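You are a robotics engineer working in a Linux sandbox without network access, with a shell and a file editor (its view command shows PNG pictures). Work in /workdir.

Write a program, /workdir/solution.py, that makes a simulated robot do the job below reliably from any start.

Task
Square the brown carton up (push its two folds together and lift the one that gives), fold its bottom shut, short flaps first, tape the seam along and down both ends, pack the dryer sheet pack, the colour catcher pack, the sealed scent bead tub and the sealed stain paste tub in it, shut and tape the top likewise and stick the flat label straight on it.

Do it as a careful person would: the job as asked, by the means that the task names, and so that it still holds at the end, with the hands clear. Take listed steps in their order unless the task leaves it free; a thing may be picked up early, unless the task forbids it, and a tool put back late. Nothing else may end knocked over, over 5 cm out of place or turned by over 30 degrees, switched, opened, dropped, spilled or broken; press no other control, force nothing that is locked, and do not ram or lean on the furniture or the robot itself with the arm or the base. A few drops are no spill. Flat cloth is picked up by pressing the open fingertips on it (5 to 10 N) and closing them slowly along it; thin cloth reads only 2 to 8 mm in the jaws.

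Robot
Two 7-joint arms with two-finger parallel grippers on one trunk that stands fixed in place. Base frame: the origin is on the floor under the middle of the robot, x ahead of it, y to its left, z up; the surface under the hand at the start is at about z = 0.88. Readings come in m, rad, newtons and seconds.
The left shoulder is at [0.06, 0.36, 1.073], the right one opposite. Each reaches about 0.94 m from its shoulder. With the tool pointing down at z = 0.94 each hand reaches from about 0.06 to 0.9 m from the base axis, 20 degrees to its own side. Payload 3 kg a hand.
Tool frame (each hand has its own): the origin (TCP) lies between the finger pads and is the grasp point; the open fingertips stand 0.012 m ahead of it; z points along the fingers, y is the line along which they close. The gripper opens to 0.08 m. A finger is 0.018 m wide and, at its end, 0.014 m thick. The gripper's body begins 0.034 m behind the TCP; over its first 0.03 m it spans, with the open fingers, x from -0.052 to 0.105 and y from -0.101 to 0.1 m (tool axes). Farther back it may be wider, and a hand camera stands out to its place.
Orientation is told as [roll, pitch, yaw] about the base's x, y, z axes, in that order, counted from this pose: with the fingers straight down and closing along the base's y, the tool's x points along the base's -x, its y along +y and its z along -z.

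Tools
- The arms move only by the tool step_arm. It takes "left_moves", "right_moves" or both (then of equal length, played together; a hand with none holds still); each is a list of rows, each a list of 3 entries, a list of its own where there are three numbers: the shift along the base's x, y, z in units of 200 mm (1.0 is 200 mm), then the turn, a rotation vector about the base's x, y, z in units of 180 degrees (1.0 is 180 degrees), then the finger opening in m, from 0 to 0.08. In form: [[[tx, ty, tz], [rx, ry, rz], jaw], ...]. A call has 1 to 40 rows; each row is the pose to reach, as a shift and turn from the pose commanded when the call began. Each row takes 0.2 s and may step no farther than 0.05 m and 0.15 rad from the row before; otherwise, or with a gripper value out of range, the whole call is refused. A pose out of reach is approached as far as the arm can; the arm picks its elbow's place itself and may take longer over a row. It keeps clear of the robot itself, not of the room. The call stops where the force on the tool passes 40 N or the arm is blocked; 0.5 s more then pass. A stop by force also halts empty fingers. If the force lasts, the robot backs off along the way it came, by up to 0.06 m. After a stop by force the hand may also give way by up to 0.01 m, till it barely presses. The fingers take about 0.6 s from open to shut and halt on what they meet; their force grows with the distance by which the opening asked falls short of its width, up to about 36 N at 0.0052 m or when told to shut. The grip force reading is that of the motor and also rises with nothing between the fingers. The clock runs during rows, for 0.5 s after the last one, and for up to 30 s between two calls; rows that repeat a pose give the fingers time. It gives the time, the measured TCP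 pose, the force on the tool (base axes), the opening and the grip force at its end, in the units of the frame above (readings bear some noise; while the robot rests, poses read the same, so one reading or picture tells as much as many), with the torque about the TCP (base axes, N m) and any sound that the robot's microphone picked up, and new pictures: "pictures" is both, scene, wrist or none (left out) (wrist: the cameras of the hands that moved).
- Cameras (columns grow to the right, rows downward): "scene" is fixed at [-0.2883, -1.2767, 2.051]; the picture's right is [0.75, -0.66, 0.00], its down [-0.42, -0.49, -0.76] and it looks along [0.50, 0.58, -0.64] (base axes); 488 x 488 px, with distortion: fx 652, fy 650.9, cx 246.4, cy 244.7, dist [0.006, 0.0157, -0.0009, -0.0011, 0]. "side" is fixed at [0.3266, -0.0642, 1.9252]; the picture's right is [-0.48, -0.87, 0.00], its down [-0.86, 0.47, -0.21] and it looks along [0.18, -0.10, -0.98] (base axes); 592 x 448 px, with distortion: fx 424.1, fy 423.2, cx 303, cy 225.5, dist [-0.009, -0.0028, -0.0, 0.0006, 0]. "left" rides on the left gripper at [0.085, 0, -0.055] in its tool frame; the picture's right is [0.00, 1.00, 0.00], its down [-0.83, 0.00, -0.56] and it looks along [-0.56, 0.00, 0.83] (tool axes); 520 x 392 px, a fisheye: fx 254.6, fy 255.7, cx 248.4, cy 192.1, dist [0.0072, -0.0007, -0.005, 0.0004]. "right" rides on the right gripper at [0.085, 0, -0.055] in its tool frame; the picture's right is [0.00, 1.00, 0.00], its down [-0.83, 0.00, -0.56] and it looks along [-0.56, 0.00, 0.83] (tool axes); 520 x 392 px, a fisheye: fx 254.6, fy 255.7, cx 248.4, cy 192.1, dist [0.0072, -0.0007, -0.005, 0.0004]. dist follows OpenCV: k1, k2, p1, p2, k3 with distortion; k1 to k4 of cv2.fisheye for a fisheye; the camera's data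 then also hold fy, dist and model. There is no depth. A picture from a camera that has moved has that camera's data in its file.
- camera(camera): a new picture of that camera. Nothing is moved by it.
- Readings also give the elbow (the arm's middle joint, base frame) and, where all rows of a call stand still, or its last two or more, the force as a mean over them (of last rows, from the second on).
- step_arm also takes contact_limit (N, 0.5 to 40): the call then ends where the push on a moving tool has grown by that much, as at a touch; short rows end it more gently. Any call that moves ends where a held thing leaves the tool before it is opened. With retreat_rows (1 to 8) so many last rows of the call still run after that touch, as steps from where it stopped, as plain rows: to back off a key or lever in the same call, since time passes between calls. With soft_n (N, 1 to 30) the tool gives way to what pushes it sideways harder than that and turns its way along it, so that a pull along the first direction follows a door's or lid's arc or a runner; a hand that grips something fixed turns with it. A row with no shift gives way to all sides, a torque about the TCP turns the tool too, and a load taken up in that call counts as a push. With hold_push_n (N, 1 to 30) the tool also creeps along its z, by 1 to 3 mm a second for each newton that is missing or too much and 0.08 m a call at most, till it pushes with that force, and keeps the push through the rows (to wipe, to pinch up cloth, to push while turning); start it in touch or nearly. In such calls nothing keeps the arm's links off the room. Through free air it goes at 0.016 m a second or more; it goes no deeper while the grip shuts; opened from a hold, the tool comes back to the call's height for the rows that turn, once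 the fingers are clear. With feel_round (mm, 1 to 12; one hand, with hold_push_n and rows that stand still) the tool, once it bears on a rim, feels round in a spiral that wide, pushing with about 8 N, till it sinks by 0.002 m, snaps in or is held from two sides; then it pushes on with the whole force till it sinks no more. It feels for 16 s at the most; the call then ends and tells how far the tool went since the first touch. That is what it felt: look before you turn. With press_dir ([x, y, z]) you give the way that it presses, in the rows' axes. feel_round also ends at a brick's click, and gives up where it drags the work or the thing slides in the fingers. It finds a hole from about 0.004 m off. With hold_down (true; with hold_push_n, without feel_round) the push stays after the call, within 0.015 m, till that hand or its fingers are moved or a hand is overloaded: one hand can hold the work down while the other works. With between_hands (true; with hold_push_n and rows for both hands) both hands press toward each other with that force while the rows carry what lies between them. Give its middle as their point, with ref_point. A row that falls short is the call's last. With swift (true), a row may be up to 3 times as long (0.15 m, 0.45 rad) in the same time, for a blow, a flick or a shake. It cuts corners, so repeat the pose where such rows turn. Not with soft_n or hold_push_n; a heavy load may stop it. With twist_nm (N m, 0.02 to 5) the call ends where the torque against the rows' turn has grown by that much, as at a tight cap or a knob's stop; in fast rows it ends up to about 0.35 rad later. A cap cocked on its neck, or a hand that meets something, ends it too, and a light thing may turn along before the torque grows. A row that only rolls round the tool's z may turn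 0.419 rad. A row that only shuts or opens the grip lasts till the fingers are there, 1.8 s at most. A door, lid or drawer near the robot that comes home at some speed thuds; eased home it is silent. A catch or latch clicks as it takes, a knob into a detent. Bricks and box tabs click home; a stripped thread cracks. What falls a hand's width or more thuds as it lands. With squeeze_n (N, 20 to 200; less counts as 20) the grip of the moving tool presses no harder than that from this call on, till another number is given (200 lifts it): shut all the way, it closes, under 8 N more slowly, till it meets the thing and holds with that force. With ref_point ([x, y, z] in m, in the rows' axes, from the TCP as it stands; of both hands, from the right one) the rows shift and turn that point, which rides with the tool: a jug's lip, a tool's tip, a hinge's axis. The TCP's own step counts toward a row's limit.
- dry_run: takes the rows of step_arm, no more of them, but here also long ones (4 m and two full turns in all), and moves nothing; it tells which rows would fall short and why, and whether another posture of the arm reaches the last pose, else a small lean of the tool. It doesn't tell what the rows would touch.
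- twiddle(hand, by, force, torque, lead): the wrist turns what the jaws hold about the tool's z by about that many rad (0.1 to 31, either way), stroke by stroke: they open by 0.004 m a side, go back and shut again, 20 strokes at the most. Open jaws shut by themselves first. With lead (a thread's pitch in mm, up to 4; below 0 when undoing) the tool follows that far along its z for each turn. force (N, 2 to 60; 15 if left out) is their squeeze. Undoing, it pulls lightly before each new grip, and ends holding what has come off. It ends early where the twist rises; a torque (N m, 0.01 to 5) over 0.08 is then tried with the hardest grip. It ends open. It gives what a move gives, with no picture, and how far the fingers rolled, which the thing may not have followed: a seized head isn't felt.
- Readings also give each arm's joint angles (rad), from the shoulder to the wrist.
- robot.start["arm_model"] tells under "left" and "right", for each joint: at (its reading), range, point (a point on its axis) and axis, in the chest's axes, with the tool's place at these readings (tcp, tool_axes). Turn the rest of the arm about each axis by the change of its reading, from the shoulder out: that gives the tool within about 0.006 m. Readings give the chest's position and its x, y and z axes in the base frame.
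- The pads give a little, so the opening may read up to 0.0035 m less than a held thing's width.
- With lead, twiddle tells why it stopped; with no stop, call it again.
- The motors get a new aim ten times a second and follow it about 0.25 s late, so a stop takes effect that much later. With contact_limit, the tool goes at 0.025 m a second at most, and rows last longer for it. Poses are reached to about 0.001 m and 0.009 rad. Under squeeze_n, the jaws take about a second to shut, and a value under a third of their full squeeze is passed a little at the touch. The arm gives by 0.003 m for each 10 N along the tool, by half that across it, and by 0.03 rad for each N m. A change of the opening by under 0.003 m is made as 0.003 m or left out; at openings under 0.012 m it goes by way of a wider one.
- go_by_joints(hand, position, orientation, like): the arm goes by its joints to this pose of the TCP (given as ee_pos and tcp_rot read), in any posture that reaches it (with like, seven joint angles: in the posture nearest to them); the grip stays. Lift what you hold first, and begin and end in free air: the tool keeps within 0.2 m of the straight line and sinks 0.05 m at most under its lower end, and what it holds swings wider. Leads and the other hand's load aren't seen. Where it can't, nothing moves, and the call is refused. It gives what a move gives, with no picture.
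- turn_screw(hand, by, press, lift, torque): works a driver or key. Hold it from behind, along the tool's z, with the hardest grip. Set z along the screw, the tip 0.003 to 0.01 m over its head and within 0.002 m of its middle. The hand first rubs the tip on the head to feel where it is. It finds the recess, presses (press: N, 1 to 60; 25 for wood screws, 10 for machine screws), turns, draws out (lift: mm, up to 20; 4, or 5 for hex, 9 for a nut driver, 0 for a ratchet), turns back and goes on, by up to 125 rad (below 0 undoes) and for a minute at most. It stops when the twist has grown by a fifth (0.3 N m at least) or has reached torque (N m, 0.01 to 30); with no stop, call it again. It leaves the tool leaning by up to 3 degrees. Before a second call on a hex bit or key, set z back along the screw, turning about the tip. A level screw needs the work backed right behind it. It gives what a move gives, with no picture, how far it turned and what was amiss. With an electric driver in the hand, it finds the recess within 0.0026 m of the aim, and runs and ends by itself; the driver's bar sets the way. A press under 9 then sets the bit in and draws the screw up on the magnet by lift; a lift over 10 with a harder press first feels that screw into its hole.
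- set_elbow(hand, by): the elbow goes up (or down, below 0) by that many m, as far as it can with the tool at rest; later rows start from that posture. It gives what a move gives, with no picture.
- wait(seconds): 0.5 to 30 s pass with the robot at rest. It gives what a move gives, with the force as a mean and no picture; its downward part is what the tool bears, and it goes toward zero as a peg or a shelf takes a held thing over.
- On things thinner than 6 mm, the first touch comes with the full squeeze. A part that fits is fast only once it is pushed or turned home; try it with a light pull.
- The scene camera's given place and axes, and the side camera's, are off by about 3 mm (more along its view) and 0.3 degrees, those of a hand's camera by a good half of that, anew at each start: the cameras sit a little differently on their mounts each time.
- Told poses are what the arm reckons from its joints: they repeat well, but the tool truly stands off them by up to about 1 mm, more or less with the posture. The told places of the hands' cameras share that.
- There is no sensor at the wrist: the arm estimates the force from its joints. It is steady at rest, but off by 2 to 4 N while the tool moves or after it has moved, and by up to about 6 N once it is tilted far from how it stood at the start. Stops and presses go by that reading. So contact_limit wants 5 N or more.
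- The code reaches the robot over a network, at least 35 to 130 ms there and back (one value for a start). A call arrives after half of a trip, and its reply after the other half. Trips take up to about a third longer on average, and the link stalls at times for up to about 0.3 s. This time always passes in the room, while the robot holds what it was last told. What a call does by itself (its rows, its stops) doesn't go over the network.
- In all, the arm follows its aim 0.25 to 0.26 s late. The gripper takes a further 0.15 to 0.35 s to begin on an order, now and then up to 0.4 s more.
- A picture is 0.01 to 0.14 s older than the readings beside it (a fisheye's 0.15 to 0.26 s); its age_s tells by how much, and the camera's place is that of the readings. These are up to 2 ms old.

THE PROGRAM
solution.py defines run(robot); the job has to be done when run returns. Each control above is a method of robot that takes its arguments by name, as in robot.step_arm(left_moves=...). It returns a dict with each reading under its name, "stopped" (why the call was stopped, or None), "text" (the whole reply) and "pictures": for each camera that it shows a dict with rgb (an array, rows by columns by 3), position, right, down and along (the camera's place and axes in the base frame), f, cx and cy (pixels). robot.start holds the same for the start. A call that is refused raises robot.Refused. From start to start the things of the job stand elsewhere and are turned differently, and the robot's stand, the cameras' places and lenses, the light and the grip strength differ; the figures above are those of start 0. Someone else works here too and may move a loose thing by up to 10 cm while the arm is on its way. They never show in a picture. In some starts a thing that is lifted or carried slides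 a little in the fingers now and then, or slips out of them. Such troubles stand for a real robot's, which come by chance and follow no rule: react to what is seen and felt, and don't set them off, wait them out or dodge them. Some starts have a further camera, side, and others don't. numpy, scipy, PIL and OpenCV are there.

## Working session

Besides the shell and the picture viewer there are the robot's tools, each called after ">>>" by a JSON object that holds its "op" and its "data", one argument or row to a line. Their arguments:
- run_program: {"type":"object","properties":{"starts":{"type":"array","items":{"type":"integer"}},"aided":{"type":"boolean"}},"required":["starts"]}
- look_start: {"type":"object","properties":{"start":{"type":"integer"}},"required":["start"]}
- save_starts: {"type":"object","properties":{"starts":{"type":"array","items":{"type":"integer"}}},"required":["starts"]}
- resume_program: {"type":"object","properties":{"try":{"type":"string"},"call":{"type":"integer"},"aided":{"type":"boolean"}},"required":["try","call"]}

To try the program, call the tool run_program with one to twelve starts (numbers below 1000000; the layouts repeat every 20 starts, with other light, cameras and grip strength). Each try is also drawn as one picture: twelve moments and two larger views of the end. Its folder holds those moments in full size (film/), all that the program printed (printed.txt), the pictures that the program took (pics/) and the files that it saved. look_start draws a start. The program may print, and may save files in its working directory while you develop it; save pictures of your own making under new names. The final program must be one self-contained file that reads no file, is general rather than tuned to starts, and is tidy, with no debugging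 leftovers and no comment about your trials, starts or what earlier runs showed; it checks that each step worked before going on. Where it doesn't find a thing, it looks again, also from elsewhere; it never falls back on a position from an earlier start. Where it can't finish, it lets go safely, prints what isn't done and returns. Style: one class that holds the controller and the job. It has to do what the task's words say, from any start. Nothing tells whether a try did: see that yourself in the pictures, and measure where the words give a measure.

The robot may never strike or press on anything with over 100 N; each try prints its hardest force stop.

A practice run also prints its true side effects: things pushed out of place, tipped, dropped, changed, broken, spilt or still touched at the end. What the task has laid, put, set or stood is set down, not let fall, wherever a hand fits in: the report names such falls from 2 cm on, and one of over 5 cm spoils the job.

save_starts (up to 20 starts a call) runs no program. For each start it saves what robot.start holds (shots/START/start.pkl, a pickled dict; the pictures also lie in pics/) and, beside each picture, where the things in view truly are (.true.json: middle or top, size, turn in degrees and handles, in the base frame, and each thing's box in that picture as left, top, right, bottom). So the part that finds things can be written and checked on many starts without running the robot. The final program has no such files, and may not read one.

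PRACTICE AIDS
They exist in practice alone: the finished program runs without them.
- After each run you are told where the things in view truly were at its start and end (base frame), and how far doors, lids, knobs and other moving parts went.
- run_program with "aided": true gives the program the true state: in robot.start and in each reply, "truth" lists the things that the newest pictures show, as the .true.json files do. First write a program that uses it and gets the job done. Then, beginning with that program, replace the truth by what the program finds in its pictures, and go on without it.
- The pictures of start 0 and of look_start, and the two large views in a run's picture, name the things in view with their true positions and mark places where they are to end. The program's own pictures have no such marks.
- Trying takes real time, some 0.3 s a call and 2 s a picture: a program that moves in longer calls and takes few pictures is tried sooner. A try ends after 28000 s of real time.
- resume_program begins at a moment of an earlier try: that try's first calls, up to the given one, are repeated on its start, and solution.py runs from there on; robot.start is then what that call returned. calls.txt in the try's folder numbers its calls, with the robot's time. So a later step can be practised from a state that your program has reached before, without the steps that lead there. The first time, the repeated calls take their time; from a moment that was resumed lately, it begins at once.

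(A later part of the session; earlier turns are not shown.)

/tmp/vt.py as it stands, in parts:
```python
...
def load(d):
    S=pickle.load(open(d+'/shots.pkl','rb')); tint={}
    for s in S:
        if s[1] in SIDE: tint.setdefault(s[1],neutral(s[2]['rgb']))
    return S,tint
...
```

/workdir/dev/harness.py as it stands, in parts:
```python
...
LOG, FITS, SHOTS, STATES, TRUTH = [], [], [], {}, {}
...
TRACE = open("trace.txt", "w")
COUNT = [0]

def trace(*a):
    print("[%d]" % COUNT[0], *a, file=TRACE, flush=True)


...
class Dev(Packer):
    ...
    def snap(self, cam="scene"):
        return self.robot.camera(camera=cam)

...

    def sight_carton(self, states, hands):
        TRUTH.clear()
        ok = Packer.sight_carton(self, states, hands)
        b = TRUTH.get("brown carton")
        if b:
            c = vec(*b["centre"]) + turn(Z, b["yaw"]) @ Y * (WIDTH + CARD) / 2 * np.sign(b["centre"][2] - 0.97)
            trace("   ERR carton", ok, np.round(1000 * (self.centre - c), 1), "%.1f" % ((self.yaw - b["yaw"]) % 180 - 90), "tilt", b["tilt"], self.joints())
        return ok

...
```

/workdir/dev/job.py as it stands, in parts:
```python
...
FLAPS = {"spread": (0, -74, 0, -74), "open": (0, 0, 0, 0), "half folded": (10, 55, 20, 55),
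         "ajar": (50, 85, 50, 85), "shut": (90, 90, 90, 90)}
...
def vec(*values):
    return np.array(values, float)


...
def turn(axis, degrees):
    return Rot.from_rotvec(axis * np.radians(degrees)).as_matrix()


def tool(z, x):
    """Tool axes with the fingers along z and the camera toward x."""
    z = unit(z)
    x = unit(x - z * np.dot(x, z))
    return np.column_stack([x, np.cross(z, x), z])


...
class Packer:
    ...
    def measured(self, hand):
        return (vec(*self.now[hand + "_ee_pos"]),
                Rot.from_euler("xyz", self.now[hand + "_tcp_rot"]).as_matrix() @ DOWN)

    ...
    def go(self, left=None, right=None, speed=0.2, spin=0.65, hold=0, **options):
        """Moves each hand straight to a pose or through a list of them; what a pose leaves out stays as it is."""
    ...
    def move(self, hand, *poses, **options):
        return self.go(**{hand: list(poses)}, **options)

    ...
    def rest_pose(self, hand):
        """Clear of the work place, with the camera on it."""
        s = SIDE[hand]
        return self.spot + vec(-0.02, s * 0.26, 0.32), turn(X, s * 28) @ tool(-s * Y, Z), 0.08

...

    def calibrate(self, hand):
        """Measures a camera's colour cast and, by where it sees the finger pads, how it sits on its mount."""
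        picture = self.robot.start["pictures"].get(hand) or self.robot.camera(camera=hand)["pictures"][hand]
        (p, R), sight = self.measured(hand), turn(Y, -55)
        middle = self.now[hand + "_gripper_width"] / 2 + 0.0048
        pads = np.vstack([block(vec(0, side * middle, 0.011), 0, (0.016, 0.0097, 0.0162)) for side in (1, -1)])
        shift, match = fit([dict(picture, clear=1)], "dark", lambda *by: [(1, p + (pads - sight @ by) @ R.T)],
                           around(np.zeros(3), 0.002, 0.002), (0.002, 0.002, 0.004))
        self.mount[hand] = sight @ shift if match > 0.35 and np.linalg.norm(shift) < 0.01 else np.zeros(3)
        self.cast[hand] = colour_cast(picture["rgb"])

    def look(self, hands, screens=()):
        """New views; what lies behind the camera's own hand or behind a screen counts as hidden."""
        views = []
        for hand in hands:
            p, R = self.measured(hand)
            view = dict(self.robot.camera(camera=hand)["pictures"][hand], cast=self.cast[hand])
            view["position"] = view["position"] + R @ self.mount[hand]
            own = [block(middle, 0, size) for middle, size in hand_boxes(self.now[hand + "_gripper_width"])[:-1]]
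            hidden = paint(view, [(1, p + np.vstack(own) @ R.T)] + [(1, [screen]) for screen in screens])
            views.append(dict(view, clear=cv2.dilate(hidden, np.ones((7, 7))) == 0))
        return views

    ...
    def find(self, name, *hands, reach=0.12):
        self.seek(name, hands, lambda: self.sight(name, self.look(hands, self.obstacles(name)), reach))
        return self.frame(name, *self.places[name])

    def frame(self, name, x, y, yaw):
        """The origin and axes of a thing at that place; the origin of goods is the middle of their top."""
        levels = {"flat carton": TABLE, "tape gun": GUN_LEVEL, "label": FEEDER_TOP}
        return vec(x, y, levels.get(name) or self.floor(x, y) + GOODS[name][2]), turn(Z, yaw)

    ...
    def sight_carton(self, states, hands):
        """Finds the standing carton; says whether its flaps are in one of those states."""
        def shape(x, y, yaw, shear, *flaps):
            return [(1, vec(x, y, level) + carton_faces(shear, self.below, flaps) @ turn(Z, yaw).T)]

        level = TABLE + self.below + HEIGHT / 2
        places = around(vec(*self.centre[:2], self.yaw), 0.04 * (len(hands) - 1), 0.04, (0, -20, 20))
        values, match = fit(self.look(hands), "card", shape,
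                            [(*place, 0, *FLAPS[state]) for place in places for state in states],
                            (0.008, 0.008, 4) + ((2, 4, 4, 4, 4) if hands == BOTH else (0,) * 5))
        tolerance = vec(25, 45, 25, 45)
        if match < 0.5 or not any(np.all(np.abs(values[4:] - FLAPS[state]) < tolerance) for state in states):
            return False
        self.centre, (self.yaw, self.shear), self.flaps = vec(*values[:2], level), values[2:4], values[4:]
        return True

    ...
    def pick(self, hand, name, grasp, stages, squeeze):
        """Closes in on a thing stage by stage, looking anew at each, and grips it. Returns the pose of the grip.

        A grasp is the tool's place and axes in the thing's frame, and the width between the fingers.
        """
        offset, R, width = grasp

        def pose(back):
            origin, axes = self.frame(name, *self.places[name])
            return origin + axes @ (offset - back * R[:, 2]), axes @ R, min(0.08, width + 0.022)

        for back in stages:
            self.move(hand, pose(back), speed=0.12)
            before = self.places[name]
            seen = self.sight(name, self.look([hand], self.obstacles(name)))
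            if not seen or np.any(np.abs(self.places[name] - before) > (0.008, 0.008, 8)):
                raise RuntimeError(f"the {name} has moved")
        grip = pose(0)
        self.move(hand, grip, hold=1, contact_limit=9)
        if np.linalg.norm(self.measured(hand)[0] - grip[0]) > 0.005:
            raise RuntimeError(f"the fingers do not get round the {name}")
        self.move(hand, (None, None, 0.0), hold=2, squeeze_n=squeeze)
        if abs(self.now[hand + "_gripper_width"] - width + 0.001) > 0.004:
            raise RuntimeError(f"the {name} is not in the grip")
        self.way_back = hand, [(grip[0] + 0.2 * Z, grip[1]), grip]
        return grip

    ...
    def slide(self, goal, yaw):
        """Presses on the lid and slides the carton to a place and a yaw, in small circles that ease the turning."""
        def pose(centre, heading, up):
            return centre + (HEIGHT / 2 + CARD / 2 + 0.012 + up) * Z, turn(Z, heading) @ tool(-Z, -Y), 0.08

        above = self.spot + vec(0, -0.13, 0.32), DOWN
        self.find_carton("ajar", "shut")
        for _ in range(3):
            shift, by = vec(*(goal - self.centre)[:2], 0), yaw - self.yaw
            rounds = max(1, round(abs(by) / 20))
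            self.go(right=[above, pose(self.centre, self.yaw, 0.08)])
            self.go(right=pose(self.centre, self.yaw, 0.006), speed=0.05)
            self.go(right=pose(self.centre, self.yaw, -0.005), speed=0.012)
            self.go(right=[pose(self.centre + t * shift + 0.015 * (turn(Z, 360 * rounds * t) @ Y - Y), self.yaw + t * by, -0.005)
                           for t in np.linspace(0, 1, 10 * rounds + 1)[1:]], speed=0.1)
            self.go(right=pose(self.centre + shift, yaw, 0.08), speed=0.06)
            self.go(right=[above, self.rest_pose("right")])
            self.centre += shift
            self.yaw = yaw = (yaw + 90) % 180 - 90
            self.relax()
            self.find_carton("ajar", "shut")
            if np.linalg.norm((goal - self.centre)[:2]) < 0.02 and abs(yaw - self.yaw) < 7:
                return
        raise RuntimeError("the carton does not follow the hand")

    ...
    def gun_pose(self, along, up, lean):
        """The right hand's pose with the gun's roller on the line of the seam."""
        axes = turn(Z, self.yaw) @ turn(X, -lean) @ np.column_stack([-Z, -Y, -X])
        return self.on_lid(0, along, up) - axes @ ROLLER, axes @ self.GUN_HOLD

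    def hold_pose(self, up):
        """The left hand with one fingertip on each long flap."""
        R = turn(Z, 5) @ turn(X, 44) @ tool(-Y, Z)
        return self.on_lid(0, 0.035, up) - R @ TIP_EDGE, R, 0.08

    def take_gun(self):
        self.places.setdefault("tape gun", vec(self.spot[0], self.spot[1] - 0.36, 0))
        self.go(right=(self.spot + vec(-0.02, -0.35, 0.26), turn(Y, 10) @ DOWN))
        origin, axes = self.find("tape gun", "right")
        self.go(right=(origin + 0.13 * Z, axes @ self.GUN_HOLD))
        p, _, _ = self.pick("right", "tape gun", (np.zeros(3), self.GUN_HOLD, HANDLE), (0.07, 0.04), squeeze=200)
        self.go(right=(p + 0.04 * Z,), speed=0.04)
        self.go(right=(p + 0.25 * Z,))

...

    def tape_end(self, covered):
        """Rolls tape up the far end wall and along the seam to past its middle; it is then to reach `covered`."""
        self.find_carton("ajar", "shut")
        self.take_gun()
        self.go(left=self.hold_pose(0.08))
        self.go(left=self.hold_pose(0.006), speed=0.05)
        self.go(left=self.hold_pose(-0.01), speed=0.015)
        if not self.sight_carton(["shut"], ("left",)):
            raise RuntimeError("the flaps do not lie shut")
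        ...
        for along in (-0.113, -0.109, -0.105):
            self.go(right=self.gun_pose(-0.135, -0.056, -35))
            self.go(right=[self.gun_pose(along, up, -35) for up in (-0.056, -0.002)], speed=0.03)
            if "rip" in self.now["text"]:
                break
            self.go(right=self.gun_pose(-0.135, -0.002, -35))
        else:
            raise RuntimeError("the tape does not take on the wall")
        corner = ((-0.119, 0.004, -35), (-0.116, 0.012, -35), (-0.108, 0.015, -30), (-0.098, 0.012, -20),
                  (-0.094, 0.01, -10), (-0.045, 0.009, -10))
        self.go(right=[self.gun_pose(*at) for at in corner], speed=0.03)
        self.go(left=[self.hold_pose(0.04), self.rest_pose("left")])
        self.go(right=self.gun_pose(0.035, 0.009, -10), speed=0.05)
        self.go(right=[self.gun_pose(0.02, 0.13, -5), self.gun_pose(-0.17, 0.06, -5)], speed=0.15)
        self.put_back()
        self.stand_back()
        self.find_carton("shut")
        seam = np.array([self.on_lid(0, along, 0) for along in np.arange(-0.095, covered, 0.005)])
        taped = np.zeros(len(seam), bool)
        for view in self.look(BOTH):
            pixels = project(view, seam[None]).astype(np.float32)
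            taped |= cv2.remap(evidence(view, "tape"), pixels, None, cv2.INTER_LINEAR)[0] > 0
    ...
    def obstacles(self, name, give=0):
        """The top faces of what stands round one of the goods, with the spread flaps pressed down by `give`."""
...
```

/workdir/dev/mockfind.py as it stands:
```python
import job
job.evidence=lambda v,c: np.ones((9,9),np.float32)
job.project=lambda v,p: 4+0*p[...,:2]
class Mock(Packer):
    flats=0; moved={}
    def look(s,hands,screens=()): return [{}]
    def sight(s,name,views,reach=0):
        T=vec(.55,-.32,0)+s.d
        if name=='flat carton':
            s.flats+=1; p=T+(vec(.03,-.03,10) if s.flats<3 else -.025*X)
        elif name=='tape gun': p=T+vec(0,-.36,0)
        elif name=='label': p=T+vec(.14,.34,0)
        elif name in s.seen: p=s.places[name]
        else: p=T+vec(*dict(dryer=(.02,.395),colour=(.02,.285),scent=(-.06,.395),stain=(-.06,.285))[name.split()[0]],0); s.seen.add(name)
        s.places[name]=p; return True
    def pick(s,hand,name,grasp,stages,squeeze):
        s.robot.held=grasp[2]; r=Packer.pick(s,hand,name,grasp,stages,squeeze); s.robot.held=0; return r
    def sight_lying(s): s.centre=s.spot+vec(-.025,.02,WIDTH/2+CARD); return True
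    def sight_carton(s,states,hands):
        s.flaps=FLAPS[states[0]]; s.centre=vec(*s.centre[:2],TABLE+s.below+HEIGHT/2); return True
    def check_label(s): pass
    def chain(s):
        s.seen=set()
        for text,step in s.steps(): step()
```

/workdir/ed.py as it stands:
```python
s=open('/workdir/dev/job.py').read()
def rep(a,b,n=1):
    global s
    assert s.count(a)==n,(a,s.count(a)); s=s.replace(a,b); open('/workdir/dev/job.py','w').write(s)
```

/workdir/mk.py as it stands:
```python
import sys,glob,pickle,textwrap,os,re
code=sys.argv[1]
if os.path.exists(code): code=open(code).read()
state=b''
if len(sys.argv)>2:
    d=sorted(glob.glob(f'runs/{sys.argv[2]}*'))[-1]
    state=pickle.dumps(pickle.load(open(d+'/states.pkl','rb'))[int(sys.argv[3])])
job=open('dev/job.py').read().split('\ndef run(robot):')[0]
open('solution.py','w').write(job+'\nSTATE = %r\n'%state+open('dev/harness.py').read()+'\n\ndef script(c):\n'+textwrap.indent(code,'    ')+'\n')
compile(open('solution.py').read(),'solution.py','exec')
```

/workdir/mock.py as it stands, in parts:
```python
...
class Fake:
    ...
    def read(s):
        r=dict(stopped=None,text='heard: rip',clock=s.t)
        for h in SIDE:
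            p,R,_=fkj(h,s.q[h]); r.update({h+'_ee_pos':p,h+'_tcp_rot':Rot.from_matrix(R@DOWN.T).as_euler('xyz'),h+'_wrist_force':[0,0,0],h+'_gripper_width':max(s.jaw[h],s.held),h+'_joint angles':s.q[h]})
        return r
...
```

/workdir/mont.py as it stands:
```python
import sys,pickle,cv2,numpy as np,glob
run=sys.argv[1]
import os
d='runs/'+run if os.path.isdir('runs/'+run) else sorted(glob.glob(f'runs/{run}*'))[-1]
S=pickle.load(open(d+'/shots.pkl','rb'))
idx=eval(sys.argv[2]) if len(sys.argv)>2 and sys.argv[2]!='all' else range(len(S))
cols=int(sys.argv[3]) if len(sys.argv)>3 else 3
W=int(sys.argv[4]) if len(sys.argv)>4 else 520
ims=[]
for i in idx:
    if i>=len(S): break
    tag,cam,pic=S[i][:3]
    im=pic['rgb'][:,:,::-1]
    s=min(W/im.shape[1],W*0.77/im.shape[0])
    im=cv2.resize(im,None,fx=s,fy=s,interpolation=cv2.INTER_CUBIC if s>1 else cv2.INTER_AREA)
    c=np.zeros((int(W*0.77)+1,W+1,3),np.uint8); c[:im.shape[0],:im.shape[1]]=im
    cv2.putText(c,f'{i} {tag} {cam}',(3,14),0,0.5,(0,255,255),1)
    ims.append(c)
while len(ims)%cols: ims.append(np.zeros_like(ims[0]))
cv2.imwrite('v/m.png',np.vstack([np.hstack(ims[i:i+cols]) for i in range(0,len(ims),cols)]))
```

```bash
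cd /workdir && python3 - <<'EOF'
import pickle,numpy as np
S=pickle.load(open('runs/068_start6/shots.pkl','rb'))
print([(i,s[0].split()[0],s[1][0]) for i,s in enumerate(S)])
L=pickle.load(open('runs/068_start6/log.pkl','rb'))
for i in (40,41,47,48,49,50,52,99,100,106,107,108,109,111,114):
    n,k,r=L[i-1]; h='right'
    print(i,r[h+'_ee_pos'],r[h+'_tcp_rot'],r[h+'_wrist_force'],r[h+'_torque'],r[h+'_gripper_width'],r[h+'_grip_force'],r[h+'_joint angles'])
EOF
python3 mont.py 068 "[16,17,-3,-2,-1]" 3 600
```

```text
[(0, '1', 'l'), (1, '2', 'r'), (2, '15', 'l'), (3, '16', 'r'), (4, '17', 'l'), (5, '18', 'r'), (6, '28', 'l'), (7, '29', 'r'), (8, '30', 'l'), (9, '31', 'r'), (10, '33', 'r'), (11, '36', 'r'), (12, '38', 'r'), (13, '46', 'l'), (14, '59', 'l'), (15, '60', 'r'), (16, '61', 'l'), (17, '62', 'r'), (18, '63', 'l'), (19, '64', 'r'), (20, '76', 'l'), (21, '77', 'r'), (22, '87', 'l'), (23, '88', 'r'), (24, '89', 'l'), (25, '90', 'r'), (26, '92', 'r'), (27, '95', 'r'), (28, '97', 'r'), (29, '105', 'l'), (30, '118', 'l'), (31, '119', 'r'), (32, '120', 'l'), (33, '121', 'r'), (34, '122', 's')]
40 [0.4946, -0.4986, 0.9209] [-0.001, -0.286, 0.023] [0.6, -0.9, 1.7] [-0.05, 0.04, -0.08] 0.022 28.7 [0.143, -0.08, -0.445, 2.707, 0.232, 0.241, -0.548]
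41 [0.4943, -0.4985, 0.9612] [0.0, -0.283, 0.026] [-0.3, -0.4, -4.1] [-0.08, 0.32, -0.26] 0.022 29.5 [0.066, -0.199, -0.4, 2.693, 0.059, 0.368, -0.415]
47 [0.6733, -0.3244, 1.2688] [-0.326, 1.278, -2.74] [-1.4, 2.1, -4.9] [0.27, -0.18, -0.25] 0.022 29.1 [0.159, -0.183, -0.213, 2.101, 1.497, 0.742, 1.447]
48 [0.7063, -0.362, 1.1436] [-1.183, 0.907, 2.758] [-1.8, 2.5, -5.0] [0.08, -0.43, -0.29] 0.022 29.0 [0.084, 0.098, -0.307, 2.065, 1.653, 1.066, 1.655]
49 [0.6918, -0.347, 1.1978] [-1.177, 0.92, 2.763] [1.3, -1.6, -5.6] [-0.32, -0.82, -0.3] 0.0223 29.0 [0.103, -0.017, -0.283, 2.079, 1.592, 1.005, 1.749]
50 [0.602, -0.2404, 1.254] [-0.592, 1.229, -2.999] [0.1, 1.3, 2.3] [0.41, 0.04, -0.17] 0.022 28.6 [0.255, -0.379, -0.098, 2.323, 1.597, 0.56, 1.508]
52 [0.5503, -0.1804, 1.254] [-0.6, 1.229, -3.007] [1.4, 1.0, 2.7] [0.58, -0.03, -0.19] 0.022 29.2 [0.319, -0.494, 0.028, 2.423, 1.707, 0.41, 1.51]
99 [0.4966, -0.4979, 0.9208] [0.0, -0.29, 0.012] [-1.4, 0.0, 2.0] [-0.04, -0.28, 0.14] 0.022 28.8 [0.119, -0.073, -0.415, 2.704, 0.253, 0.237, -0.552]
100 [0.4959, -0.4986, 0.9604] [0.002, -0.29, 0.009] [-0.3, 0.4, -4.3] [-0.28, 0.2, -0.3] 0.022 29.1 [0.044, -0.192, -0.374, 2.693, 0.08, 0.354, -0.414]
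106 [0.6785, -0.3168, 1.2696] [-0.326, 1.274, -2.719] [-1.1, 2.5, -6.2] [0.22, -0.33, -0.46] 0.022 29.1 [0.18, -0.164, -0.227, 2.08, 1.485, 0.756, 1.457]
107 [0.7119, -0.3535, 1.143] [-1.192, 0.901, 2.781] [-0.4, 3.1, -4.2] [-0.1, -0.31, -0.24] 0.022 29.2 [0.098, 0.124, -0.314, 2.035, 1.648, 1.094, 1.667]
108 [0.6973, -0.3386, 1.1977] [-1.174, 0.916, 2.794] [1.4, -0.3, -5.4] [-0.15, -0.83, -0.49] 0.022 29.1 [0.117, 0.005, -0.293, 2.053, 1.581, 1.028, 1.758]
109 [0.6041, -0.2362, 1.2529] [-0.566, 1.228, -2.942] [1.3, 2.4, -5.4] [0.18, -0.32, -0.13] 0.022 29.1 [0.23, -0.365, -0.08, 2.313, 1.581, 0.595, 1.508]
111 [0.5506, -0.1772, 1.2529] [-0.565, 1.229, -2.944] [-1.1, 1.2, -6.3] [0.23, -0.44, -0.24] 0.022 28.4 [0.33, -0.489, 0.014, 2.421, 1.672, 0.433, 1.518]
114 [0.496, -0.4989, 0.9216] [0.0, -0.29, 0.008] [-0.5, -0.2, 0.0] [-0.14, 0.21, -0.08] 0.022 29.1 [0.126, -0.079, -0.428, 2.705, 0.236, 0.237, -0.536]
```

View /workdir/v/m.png

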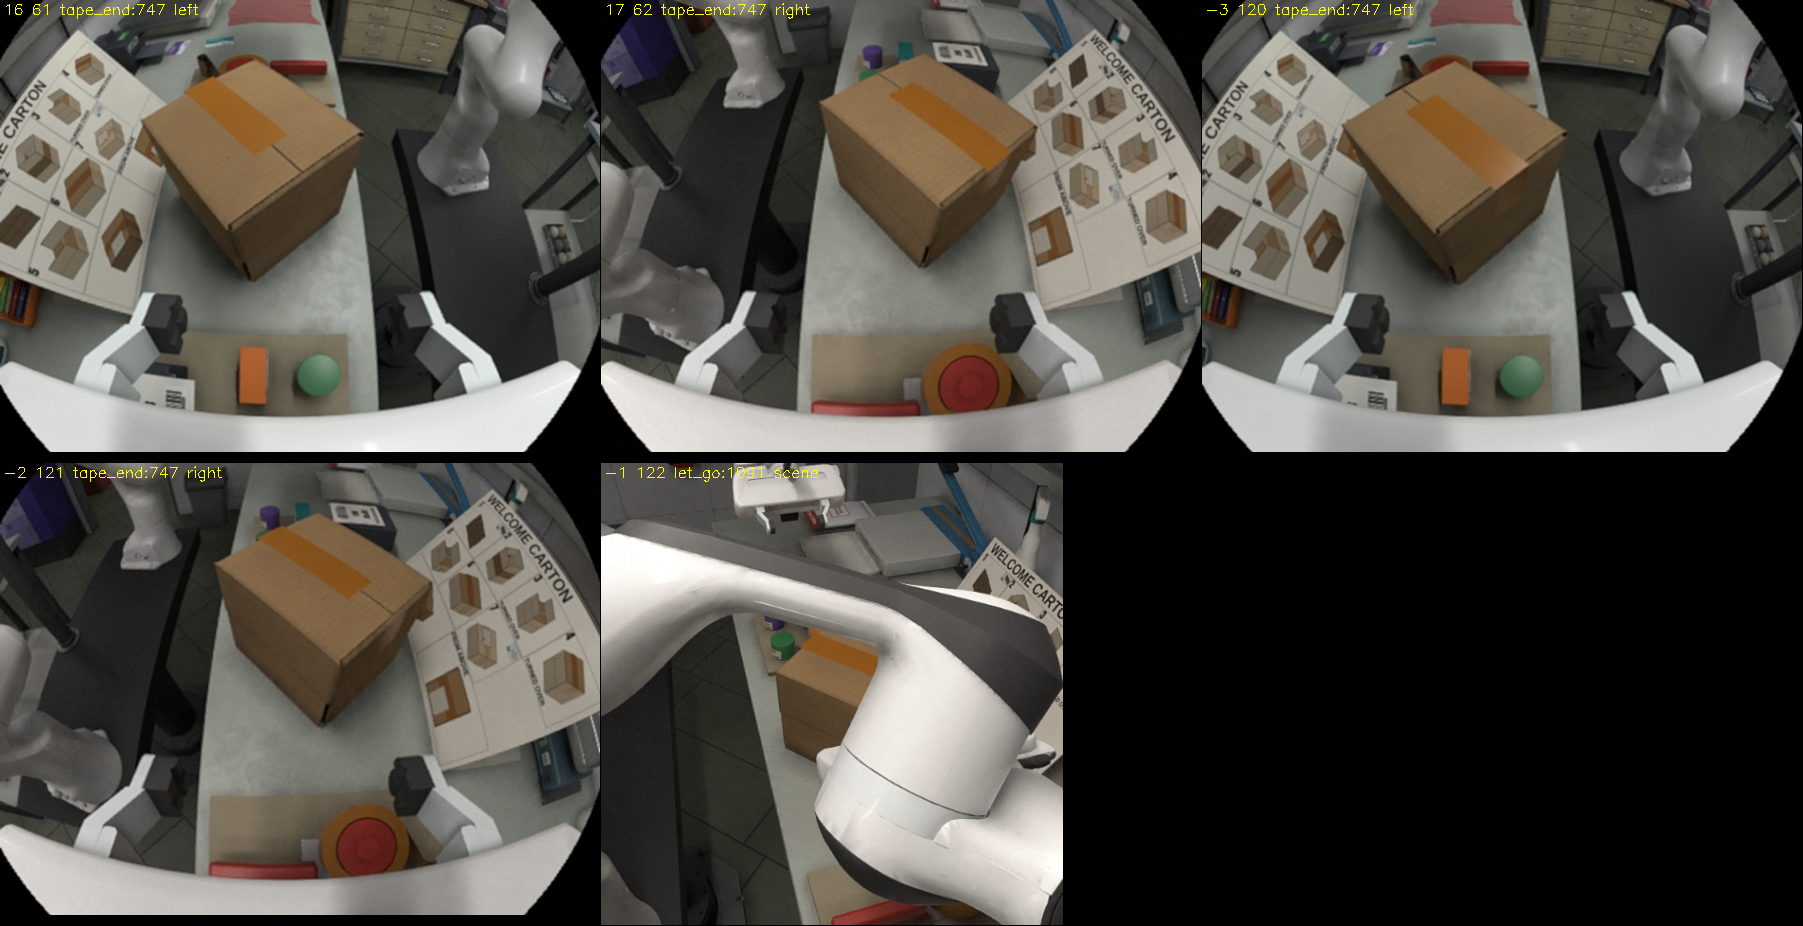

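```bash
cd /workdir && head -3 runs/068_start6/calls.txt | cut -c1-150; wc -l runs/068_start6/calls.txt; grep -E " 36[0-9]" runs/068_start6/calls.txt | cut -c1-150; python3 mont.py 068 "[11,12,13,27,28,29]" 3 500
```

```text
1 3.9 s step_arm
2 4.0 s camera
3 4.1 s camera
172 runs/068_start6/calls.txt
156 363.2 s step_arm
157 364.8 s step_arm
158 368.1 s step_arm
```

View /workdir/v/m.png

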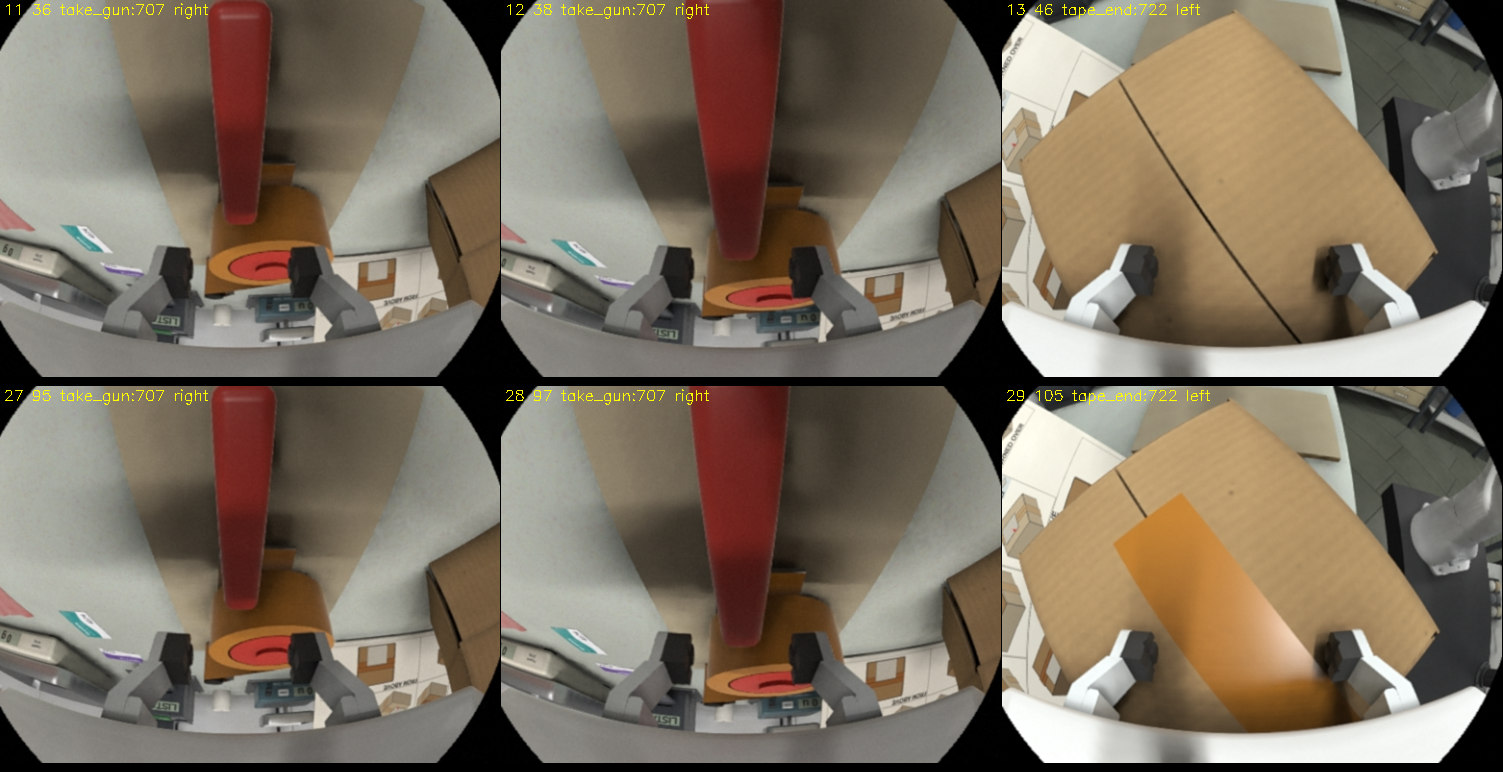

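```bash
cd /workdir && python3 - <<'EOF'
import pickle
d='runs/068_start6/states.pkl'; S=pickle.load(open(d,'rb')); pickle.dump({k+50:v for k,v in S.items()},open(d,'wb'))
s=open('mk.py').read().replace("'\\nSTATE = %r\\n'%state","'\\nSTATE = %r\\nFIRST = %d\\n'%(state,int(sys.argv[3]) if state else 0)"); open('mk.py','w').write(s)
s=open('dev/harness.py').read().replace("COUNT = [0]","COUNT = [FIRST]")
s=s.replace('''    def sight_carton(self''','''    def gun(self, tag=""):
        t = {t["name"]: t for t in self.snap("right").get("truth", [])}.get("red tape gun")
        p, R = self.measured("right")
        G = R @ self.GUN_HOLD.T
        trace("GUN", tag, t and np.round(1000 * (t["centre"] - p) @ G, 1), t and (t["yaw"], t["tilt"]), "F", np.round(vec(*self.now["right_wrist_force"]) @ turn(Z, self.yaw), 1), "T", np.round(vec(*self.now["right_torque"]) @ G, 2), TRUTH.get("brown carton", {}).get("centre"))

    def sight_carton(self''',1)
open('dev/harness.py','w').write(s)
EOF
cat > /tmp/s.py <<'EOF'
self = c
self.take_gun()
c.gun("lifted")
self.go(left=self.hold_pose(0.08))
self.go(left=self.hold_pose(0.006), speed=0.05)
self.go(left=self.hold_pose(-0.01), speed=0.015)
self.sight_carton(["shut"], ("left",))
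beside = self.gun_pose(-0.17, 0.02, -5)
halfway = (beside[0] + self.aim["right"][0]) / 2 + 0.03 * Z, turn(Z, 55) @ tool(X - Z, Y + Z / 2)
self.go(right=[halfway, beside])
c.gun("beside")
self.go(right=self.gun_pose(-0.135, -0.056, -35))
c.gun("before")
self.go(right=self.gun_pose(-0.113, -0.056, -35), speed=0.03)
c.gun("wall0"); c.snap("scene")
self.go(right=self.gun_pose(-0.113, -0.002, -35), speed=0.03)
c.gun("wall1")
for at in ((-0.119, 0.004, -35), (-0.116, 0.012, -35), (-0.108, 0.015, -30), (-0.098, 0.012, -20), (-0.094, 0.01, -10), (-0.045, 0.009, -10)):
    self.go(right=self.gun_pose(*at), speed=0.03)
    c.gun(at)
c.snap("left"); c.snap("scene")
EOF
python3 mk.py /tmp/s.py 068 138
```

```text
(no output)
```

>>> {"op": "resume_program", "data": {
  "try": "068_start6",
  "call": 138,
  "aided": true
}}

```text
start 6: the program ran to its end; ended at 379 s after 39 calls; force stops 0; side effects: welcome tape is still touched; welcome back bottom is still touched; welcome front bottom is still touched; picture: runs/069_start6/film.png
truly, at the start (base frame, m): brown carton middle [0.521, -0.093, 0.882], turned -81.0 degrees; dryer sheet pack middle [0.52, 0.225, 0.917], turned -90.0 degrees; brown carton inside top [0.482, -0.099, 0.976], turned -81.0 degrees; colour catcher pack middle [0.52, 0.115, 0.915], turned -90.0 degrees; sealed scent bead tub middle [0.44, 0.225, 0.916], turned -90.0 degrees; sealed stain paste tub middle [0.44, 0.115, 0.912], turned -90.0 degrees; flat label middle [0.64, 0.17, 0.967], turned -90.0 degrees; label feeder middle [0.666, 0.17, 0.929], turned -90.0 degrees; brown carton back top flap middle [0.642, -0.261, 0.892], turned to 0.0 degrees (shut 90.0, open 0.0); brown carton back wall middle [0.55, -0.275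, 0.892], turned to 178.0 degrees (shut 90.0, open 0.0); brown carton right top flap middle [0.64, -0.274, 0.885], turned to -0.0 degrees (shut 90.0, open 0.0); carton leaflet middle [0.806, -0.166, 1.013], turned -90.0 degrees; brown carton right wall middle [0.552, -0.288, 0.885], turned to 2.0 degrees (shut 90.0, open 0.0); supplies work board middle [0.565, 0.17, 0.886], turned -90.0 degrees; brown carton back bottom flap middle [0.459, -0.29, 0.892], turned to 0.0 degrees (shut 90.0, open 0.0); brown carton right bottom flap middle [0.465, -0.302, 0.885], turned to -0.0 degrees (shut 90.0, open 0.0)
truly, at the end (base frame, m): brown carton middle [0.599, -0.091, 1.019], turned 133.0 degrees; brown carton inside top [0.53, -0.154, 1.059], turned 133.0 degrees; colour catcher pack middle [0.52, 0.115, 0.915], turned -90.0 degrees; sealed scent bead tub middle [0.44, 0.225, 0.916], turned -90.0 degrees; sealed stain paste tub middle [0.44, 0.115, 0.912], turned -90.0 degrees; flat label middle [0.64, 0.17, 0.967], turned -90.0 degrees; brown carton right bottom flap middle [0.489, -0.11, 1.061], turned to 90.0 degrees (shut 90.0, open 0.0); brown carton front bottom flap middle [0.564, -0.122, 1.064], turned to 90.3 degrees (shut 90.0, open 0.0); brown carton back bottom flap middle [0.494, -0.186, 1.064], turned to 90.3 degrees (shut 90.0, open 0.0); red tape gun middle [0.61, -0.242, 1.207], turned 126.0 degrees; brown carton right wall middle [0.457, -0.076, 1.019], turned to 89.9 degrees (shut 90.0, open 0.0); brown carton left bottom flap middle [0.57, -0.198, 1.061], turned to 90.0 degrees (shut 90.0, open 0.0); brown carton back wall middle [0.46, -0.218, 1.019], turned to 90.1 degrees (shut 90.0, open 0.0); brown carton left wall middle [0.602, -0.233, 1.019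], turned to 89.9 degrees (shut 90.0, open 0.0); brown carton right top flap middle [0.457, -0.076, 0.93], turned to -0.0 degrees (shut 90.0, open 0.0); brown carton front top flap middle [0.598, -0.092, 0.926], turned to 2.1 degrees (shut 90.0, open 0.0)
truly, parts that move: brown carton back top flap turns from 90 (shut) to 0 (open) degrees: 0 at the start, -2 to 3.6 on the way, 0.1 at the end; brown carton back wall turns from 90 (shut) to 0 (open) degrees: 178 at the start, 88 to 178 on the way, 90.1 at the end; brown carton right top flap turns from 90 (shut) to 0 (open) degrees: -0 at the start, -0 to -0 on the way, -0 at the end; brown carton right wall turns from 90 (shut) to 0 (open) degrees: 2 at the start, 2 to 92 on the way, 89.9 at the end; brown carton back bottom flap turns from 90 (shut) to 0 (open) degrees: 0 at the start, 0 to 90.3 on the way, 90.3 at the end; brown carton right bottom flap turns from 90 (shut) to 0 (open) degrees: -0 at the start, -0 to 90 on the way, 90 at the end; brown carton left bottom flap turns from 90 (shut) to 0 (open) degrees: -0 at the start, -0 to 90 on the way, 90 at the end; brown carton left wall turns from 90 (shut) to 0 (open) degrees: 86.6 at the start, 86.6 to 92 on the way, 89.9 at the end
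```

```bash
cd /workdir; cut -c1-200 runs/069_start6/trace.txt | grep -E "GUN|ERR|heard"; python3 mont.py 069 "[3,5,7,8,9,-3,-2,-1]" 4 480
```

```text
[140]    ERR tape gun [-1.6 -1.5] 0.1 tilt 0 z 0.921
[143]    ERR tape gun [ 0.9 -0.2] -0.1 tilt 0 z 0.921
[145]    ERR tape gun [0.  0.4] -0.1 tilt 0 z 0.921
[150] GUN lifted [44.5 17.9 -1.5] (1.0, 2) F [-0.4  0.2 -4.2] T [-0.2   0.23 -0.22] [0.599, -0.091, 1.019]
[154]    ERR carton True [-0.4  0.9  0.5] -0.6 tilt 90 bBf=90 bw=90 fBf=90 ftf=2 lBf=90 lw=90 rBf=90 rw=90
[156] GUN beside [45.2 16.8 -1.8] (113.0, 92) F [ 0.9  3.2 -5.3] T [0.28 0.35 0.26] [0.599, -0.091, 1.019]
[158] GUN before [45.2 16.9 -0.9] (130.0, 91) F [ 0.2  2.8 -3.5] T [0.03 0.13 0.11] [0.599, -0.091, 1.019]
[160] GUN wall0 [45.2 18.6 -1.4] (129.0, 91) F [ 0.8 -4.8 -3.8] T [-0.19  0.54  1.03] [0.599, -0.09, 1.019]
[162]  t=368 r F[2, -1, -6] w22.3 heard: rip
[163] GUN wall1 [44.7 18.6 -1.6] (130.0, 91) F [ 0.6 -1.7 -6.2] T [0.21 0.61 0.96] [0.599, -0.09, 1.019]
[165] GUN (-0.119, 0.004, -35) [45.8 17.5 -0.8] (130.0, 91) F [ 0.1  4.4 -4.8] T [0.26 0.5  0.38] [0.599, -0.091, 1.019]
[167] GUN (-0.116, 0.012, -35) [46.4 16.9 -1.4] (130.0, 91) F [-0.1  2.7 -6.2] T [-0.01  0.61  0.2 ] [0.599, -0.091, 1.019]
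[169] GUN (-0.108, 0.015, -30) [45.7 16.9 -1.7] (129.0, 91) F [ 1.8  2.3 -4.5] T [ 0.16  0.49 -0.14] [0.599, -0.091, 1.019]
[171] GUN (-0.098, 0.012, -20) [46.2 16.9 -1.6] (128.0, 91) F [ 1.6  1.9 -4.4] T [ 0.18  0.26 -0.11] [0.599, -0.091, 1.019]
[172]  t=376 r F[1, 1, 2] w22.0 heard: rip
[173] GUN (-0.094, 0.01, -10) [45.3 17.5 -1.6] (125.0, 91) F [2.  0.1 1.8] T [ 0.05  0.65 -0.39] [0.599, -0.091, 1.019]
[174]  t=378 r F[2, 1, 5] w22.0 heard: rip, rip
[175] GUN (-0.045, 0.009, -10) [46.2 17.2 -1.2] (126.0, 91) F [ 1.9 -0.4  5.1] T [ 0.14  0.25 -0.45] [0.599, -0.091, 1.019]
```

View /workdir/v/m.png

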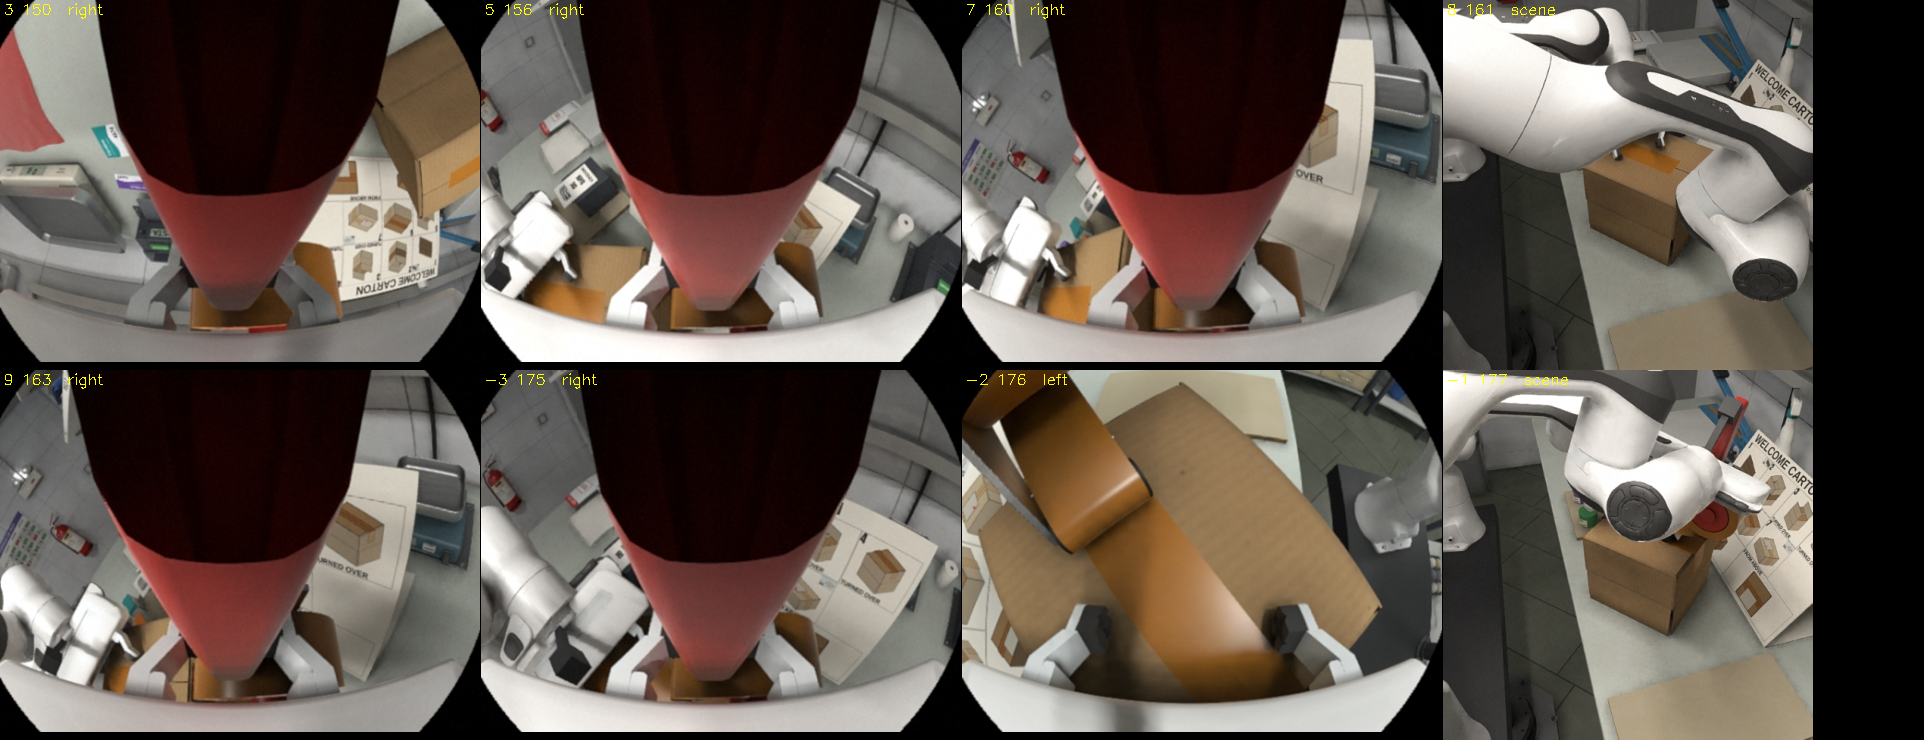

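```bash
cd /workdir && python3 - <<'EOF'
from ed import rep
rep('''    def calibrate(self, hand):
        """Measures a camera's colour cast and, by where it sees the finger pads, how it sits on its mount."""
        picture = self.robot.start["pictures"].get(hand) or self.robot.camera(camera=hand)["pictures"][hand]
''','''    def picture(self, hand):
        """A picture from that hand's camera, taken since the last move."""
        pictures = self.now.setdefault("pictures", {})
        if hand not in pictures:
            pictures.update(self.robot.camera(camera=hand)["pictures"])
        return pictures[hand]

    def calibrate(self, hand):
        """Measures a camera's colour cast and, by where it sees the finger pads, how it sits on its mount."""
        picture = self.picture(hand)
''')
rep('dict(self.robot.camera(camera=hand)["pictures"][hand], cast','dict(self.picture(hand), cast')
rep('''        tolerance = vec(25, 45, 25, 45)
        if match < 0.5 or not any(np.all(np.abs(values[4:] - FLAPS[state]) < tolerance) for state in states):
            return False
        self.centre, (self.yaw, self.shear), self.flaps = vec(*values[:2], level), values[2:4], values[4:]''','''        flaps = np.minimum(values[4:], 90)
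        if match < 0.5 or not any(np.all(np.abs(flaps - FLAPS[state]) < (25, 45, 25, 45)) for state in states):
            return False
        self.centre, (self.yaw, self.shear), self.flaps = vec(*values[:2], level), values[2:4], flaps''')
rep('''        """Closes in on a thing stage by stage, looking anew at each, and grips it. Returns the pose of the grip.
''','''        """Closes in on a thing stage by stage, seeing at each that it is still there, and grips it.
''')
rep('''        A grasp is the tool's place and axes in the thing's frame, and the width between the fingers.
''','''        A grasp is the tool's place and axes in the thing's frame, and the width between the fingers.
        Returns the pose of the grip.
''')
rep('''            origin, axes = self.frame(name, *self.places[name])
            return origin + axes @ (offset - back * R[:, 2]), axes @ R, min(0.08, width + 0.022)

        for back in stages:
            self.move(hand, pose(back), speed=0.12)
            before = self.places[name]
            seen = self.sight(name, self.look([hand], self.obstacles(name)))
            if not seen or np.any(np.abs(self.places[name] - before) > (0.008, 0.008, 8)):
                raise RuntimeError(f"the {name} has moved")
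''','''            origin, axes = self.frame(name, *aimed)
            return origin + axes @ (offset - back * R[:, 2]), axes @ R, min(0.08, width + 0.022)

        for back in stages:
            self.move(hand, pose(back), speed=0.12)
            seen = self.sight(name, self.look([hand], self.obstacles(name)))
            if not seen or np.any(np.abs(self.places[name] - aimed) > (0.008, 0.008, 8)):
                raise RuntimeError(f"the {name} has moved")
            if back == stages[0]:
                aimed = self.places[name]
''')
rep('''        offset, R, width = grasp

        def pose(back):''','''        (offset, R, width), aimed = grasp, self.places[name]

        def pose(back):''')
rep('''        origin, axes = self.find("tape gun", "right")
        self.go(right=(origin + 0.13 * Z, axes @ self.GUN_HOLD))
''','''        origin, axes = self.find("tape gun", "right")
        self.go(right=(origin + 0.13 * Z, axes @ self.GUN_HOLD))
''')
rep("(0.07, 0.04), squeeze=200","(0.085, 0.04), squeeze=200")
rep('''        origin, axes = self.frame(name, *self.places[name])
        self.move(hand, (origin + axes @ (offset - 0.13 * R[:, 2]), axes @ R))
        self.find(name, hand)
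        if np.linalg.norm(self.places[name][:2] - origin[:2]) > 0.01:
            raise RuntimeError(f"the {name} has moved")
        p, _, jaw = self.pick(hand, name, grasp, (0.06, 0.038, 0.024), squeeze=20)''','''        p, _, jaw = self.pick(hand, name, grasp, (0.11, 0.045, 0.024), squeeze=20)''')
rep("by = vec(*(goal - self.centre)[:2], 0), yaw - self.yaw","by = vec(*(goal - self.centre)[:2], 0), 1.03 * (yaw - self.yaw)")
rep("pose(self.centre + shift, yaw, 0.08)","pose(self.centre + shift, self.yaw + by, 0.08)")
rep('''        corner = ((-0.119, 0.004, -35), (-0.116, 0.012, -35), (-0.108, 0.015, -30), (-0.098, 0.012, -20),
                  (-0.094, 0.01, -10), (-0.045, 0.009, -10))
        self.go(right=[self.gun_pose(*at) for at in corner], speed=0.03)
        self.go(left=[self.hold_pose(0.04), self.rest_pose("left")])
        self.go(right=self.gun_pose(0.035, 0.009, -10), speed=0.05)
''','''        corner = (-0.119, 0.004, -35), (-0.116, 0.012, -35), (-0.108, 0.015, -30), (-0.097, 0.015, -10)
        self.go(right=[self.gun_pose(*at) for at in corner], speed=0.03)
        up = self.press_roller(-0.097)
        self.go(right=self.gun_pose(-0.045, up, -10), speed=0.03)
        self.go(left=[self.hold_pose(0.04), self.rest_pose("left")])
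        self.go(right=self.gun_pose(0.035, up, -10), speed=0.05)
''')
rep('''    def tape_end(self, covered):''','''    def press_roller(self, along):
        """Lowers the roller from just over the lid until it presses on it. Returns its height."""
        hanging = self.now["right_wrist_force"][2]
        for up in np.arange(0.011, 0, -0.001):
            self.go(right=self.gun_pose(along, up, -10), speed=0.02)
            if self.now["right_wrist_force"][2] - hanging > 9:
                return up
        raise RuntimeError("the roller does not meet the lid")

    def tape_end(self, covered):''')
EOF
sed -i "s/    def check_label(s): pass/    def check_label(s): pass\n    def press_roller(s,a): return .009/" dev/mockfind.py; python3 mock.py 0 0 | head -3
python3 mk.py "c.tries=1
c.part(7,10)
c.tries=3
c.part(11,11)
c.tries=1
c.part(12)" 068 138
```

```text
--- layout 0.0 0.0 time 897
   square_up:514 right gun 0.006 [-0.3   0.14 -0.06  2.42 -0.05  0.57  1.26]
   square_up:515 right gun 0.014 [-0.32  0.02 -0.09  2.34 -0.04  0.77  1.19]
```

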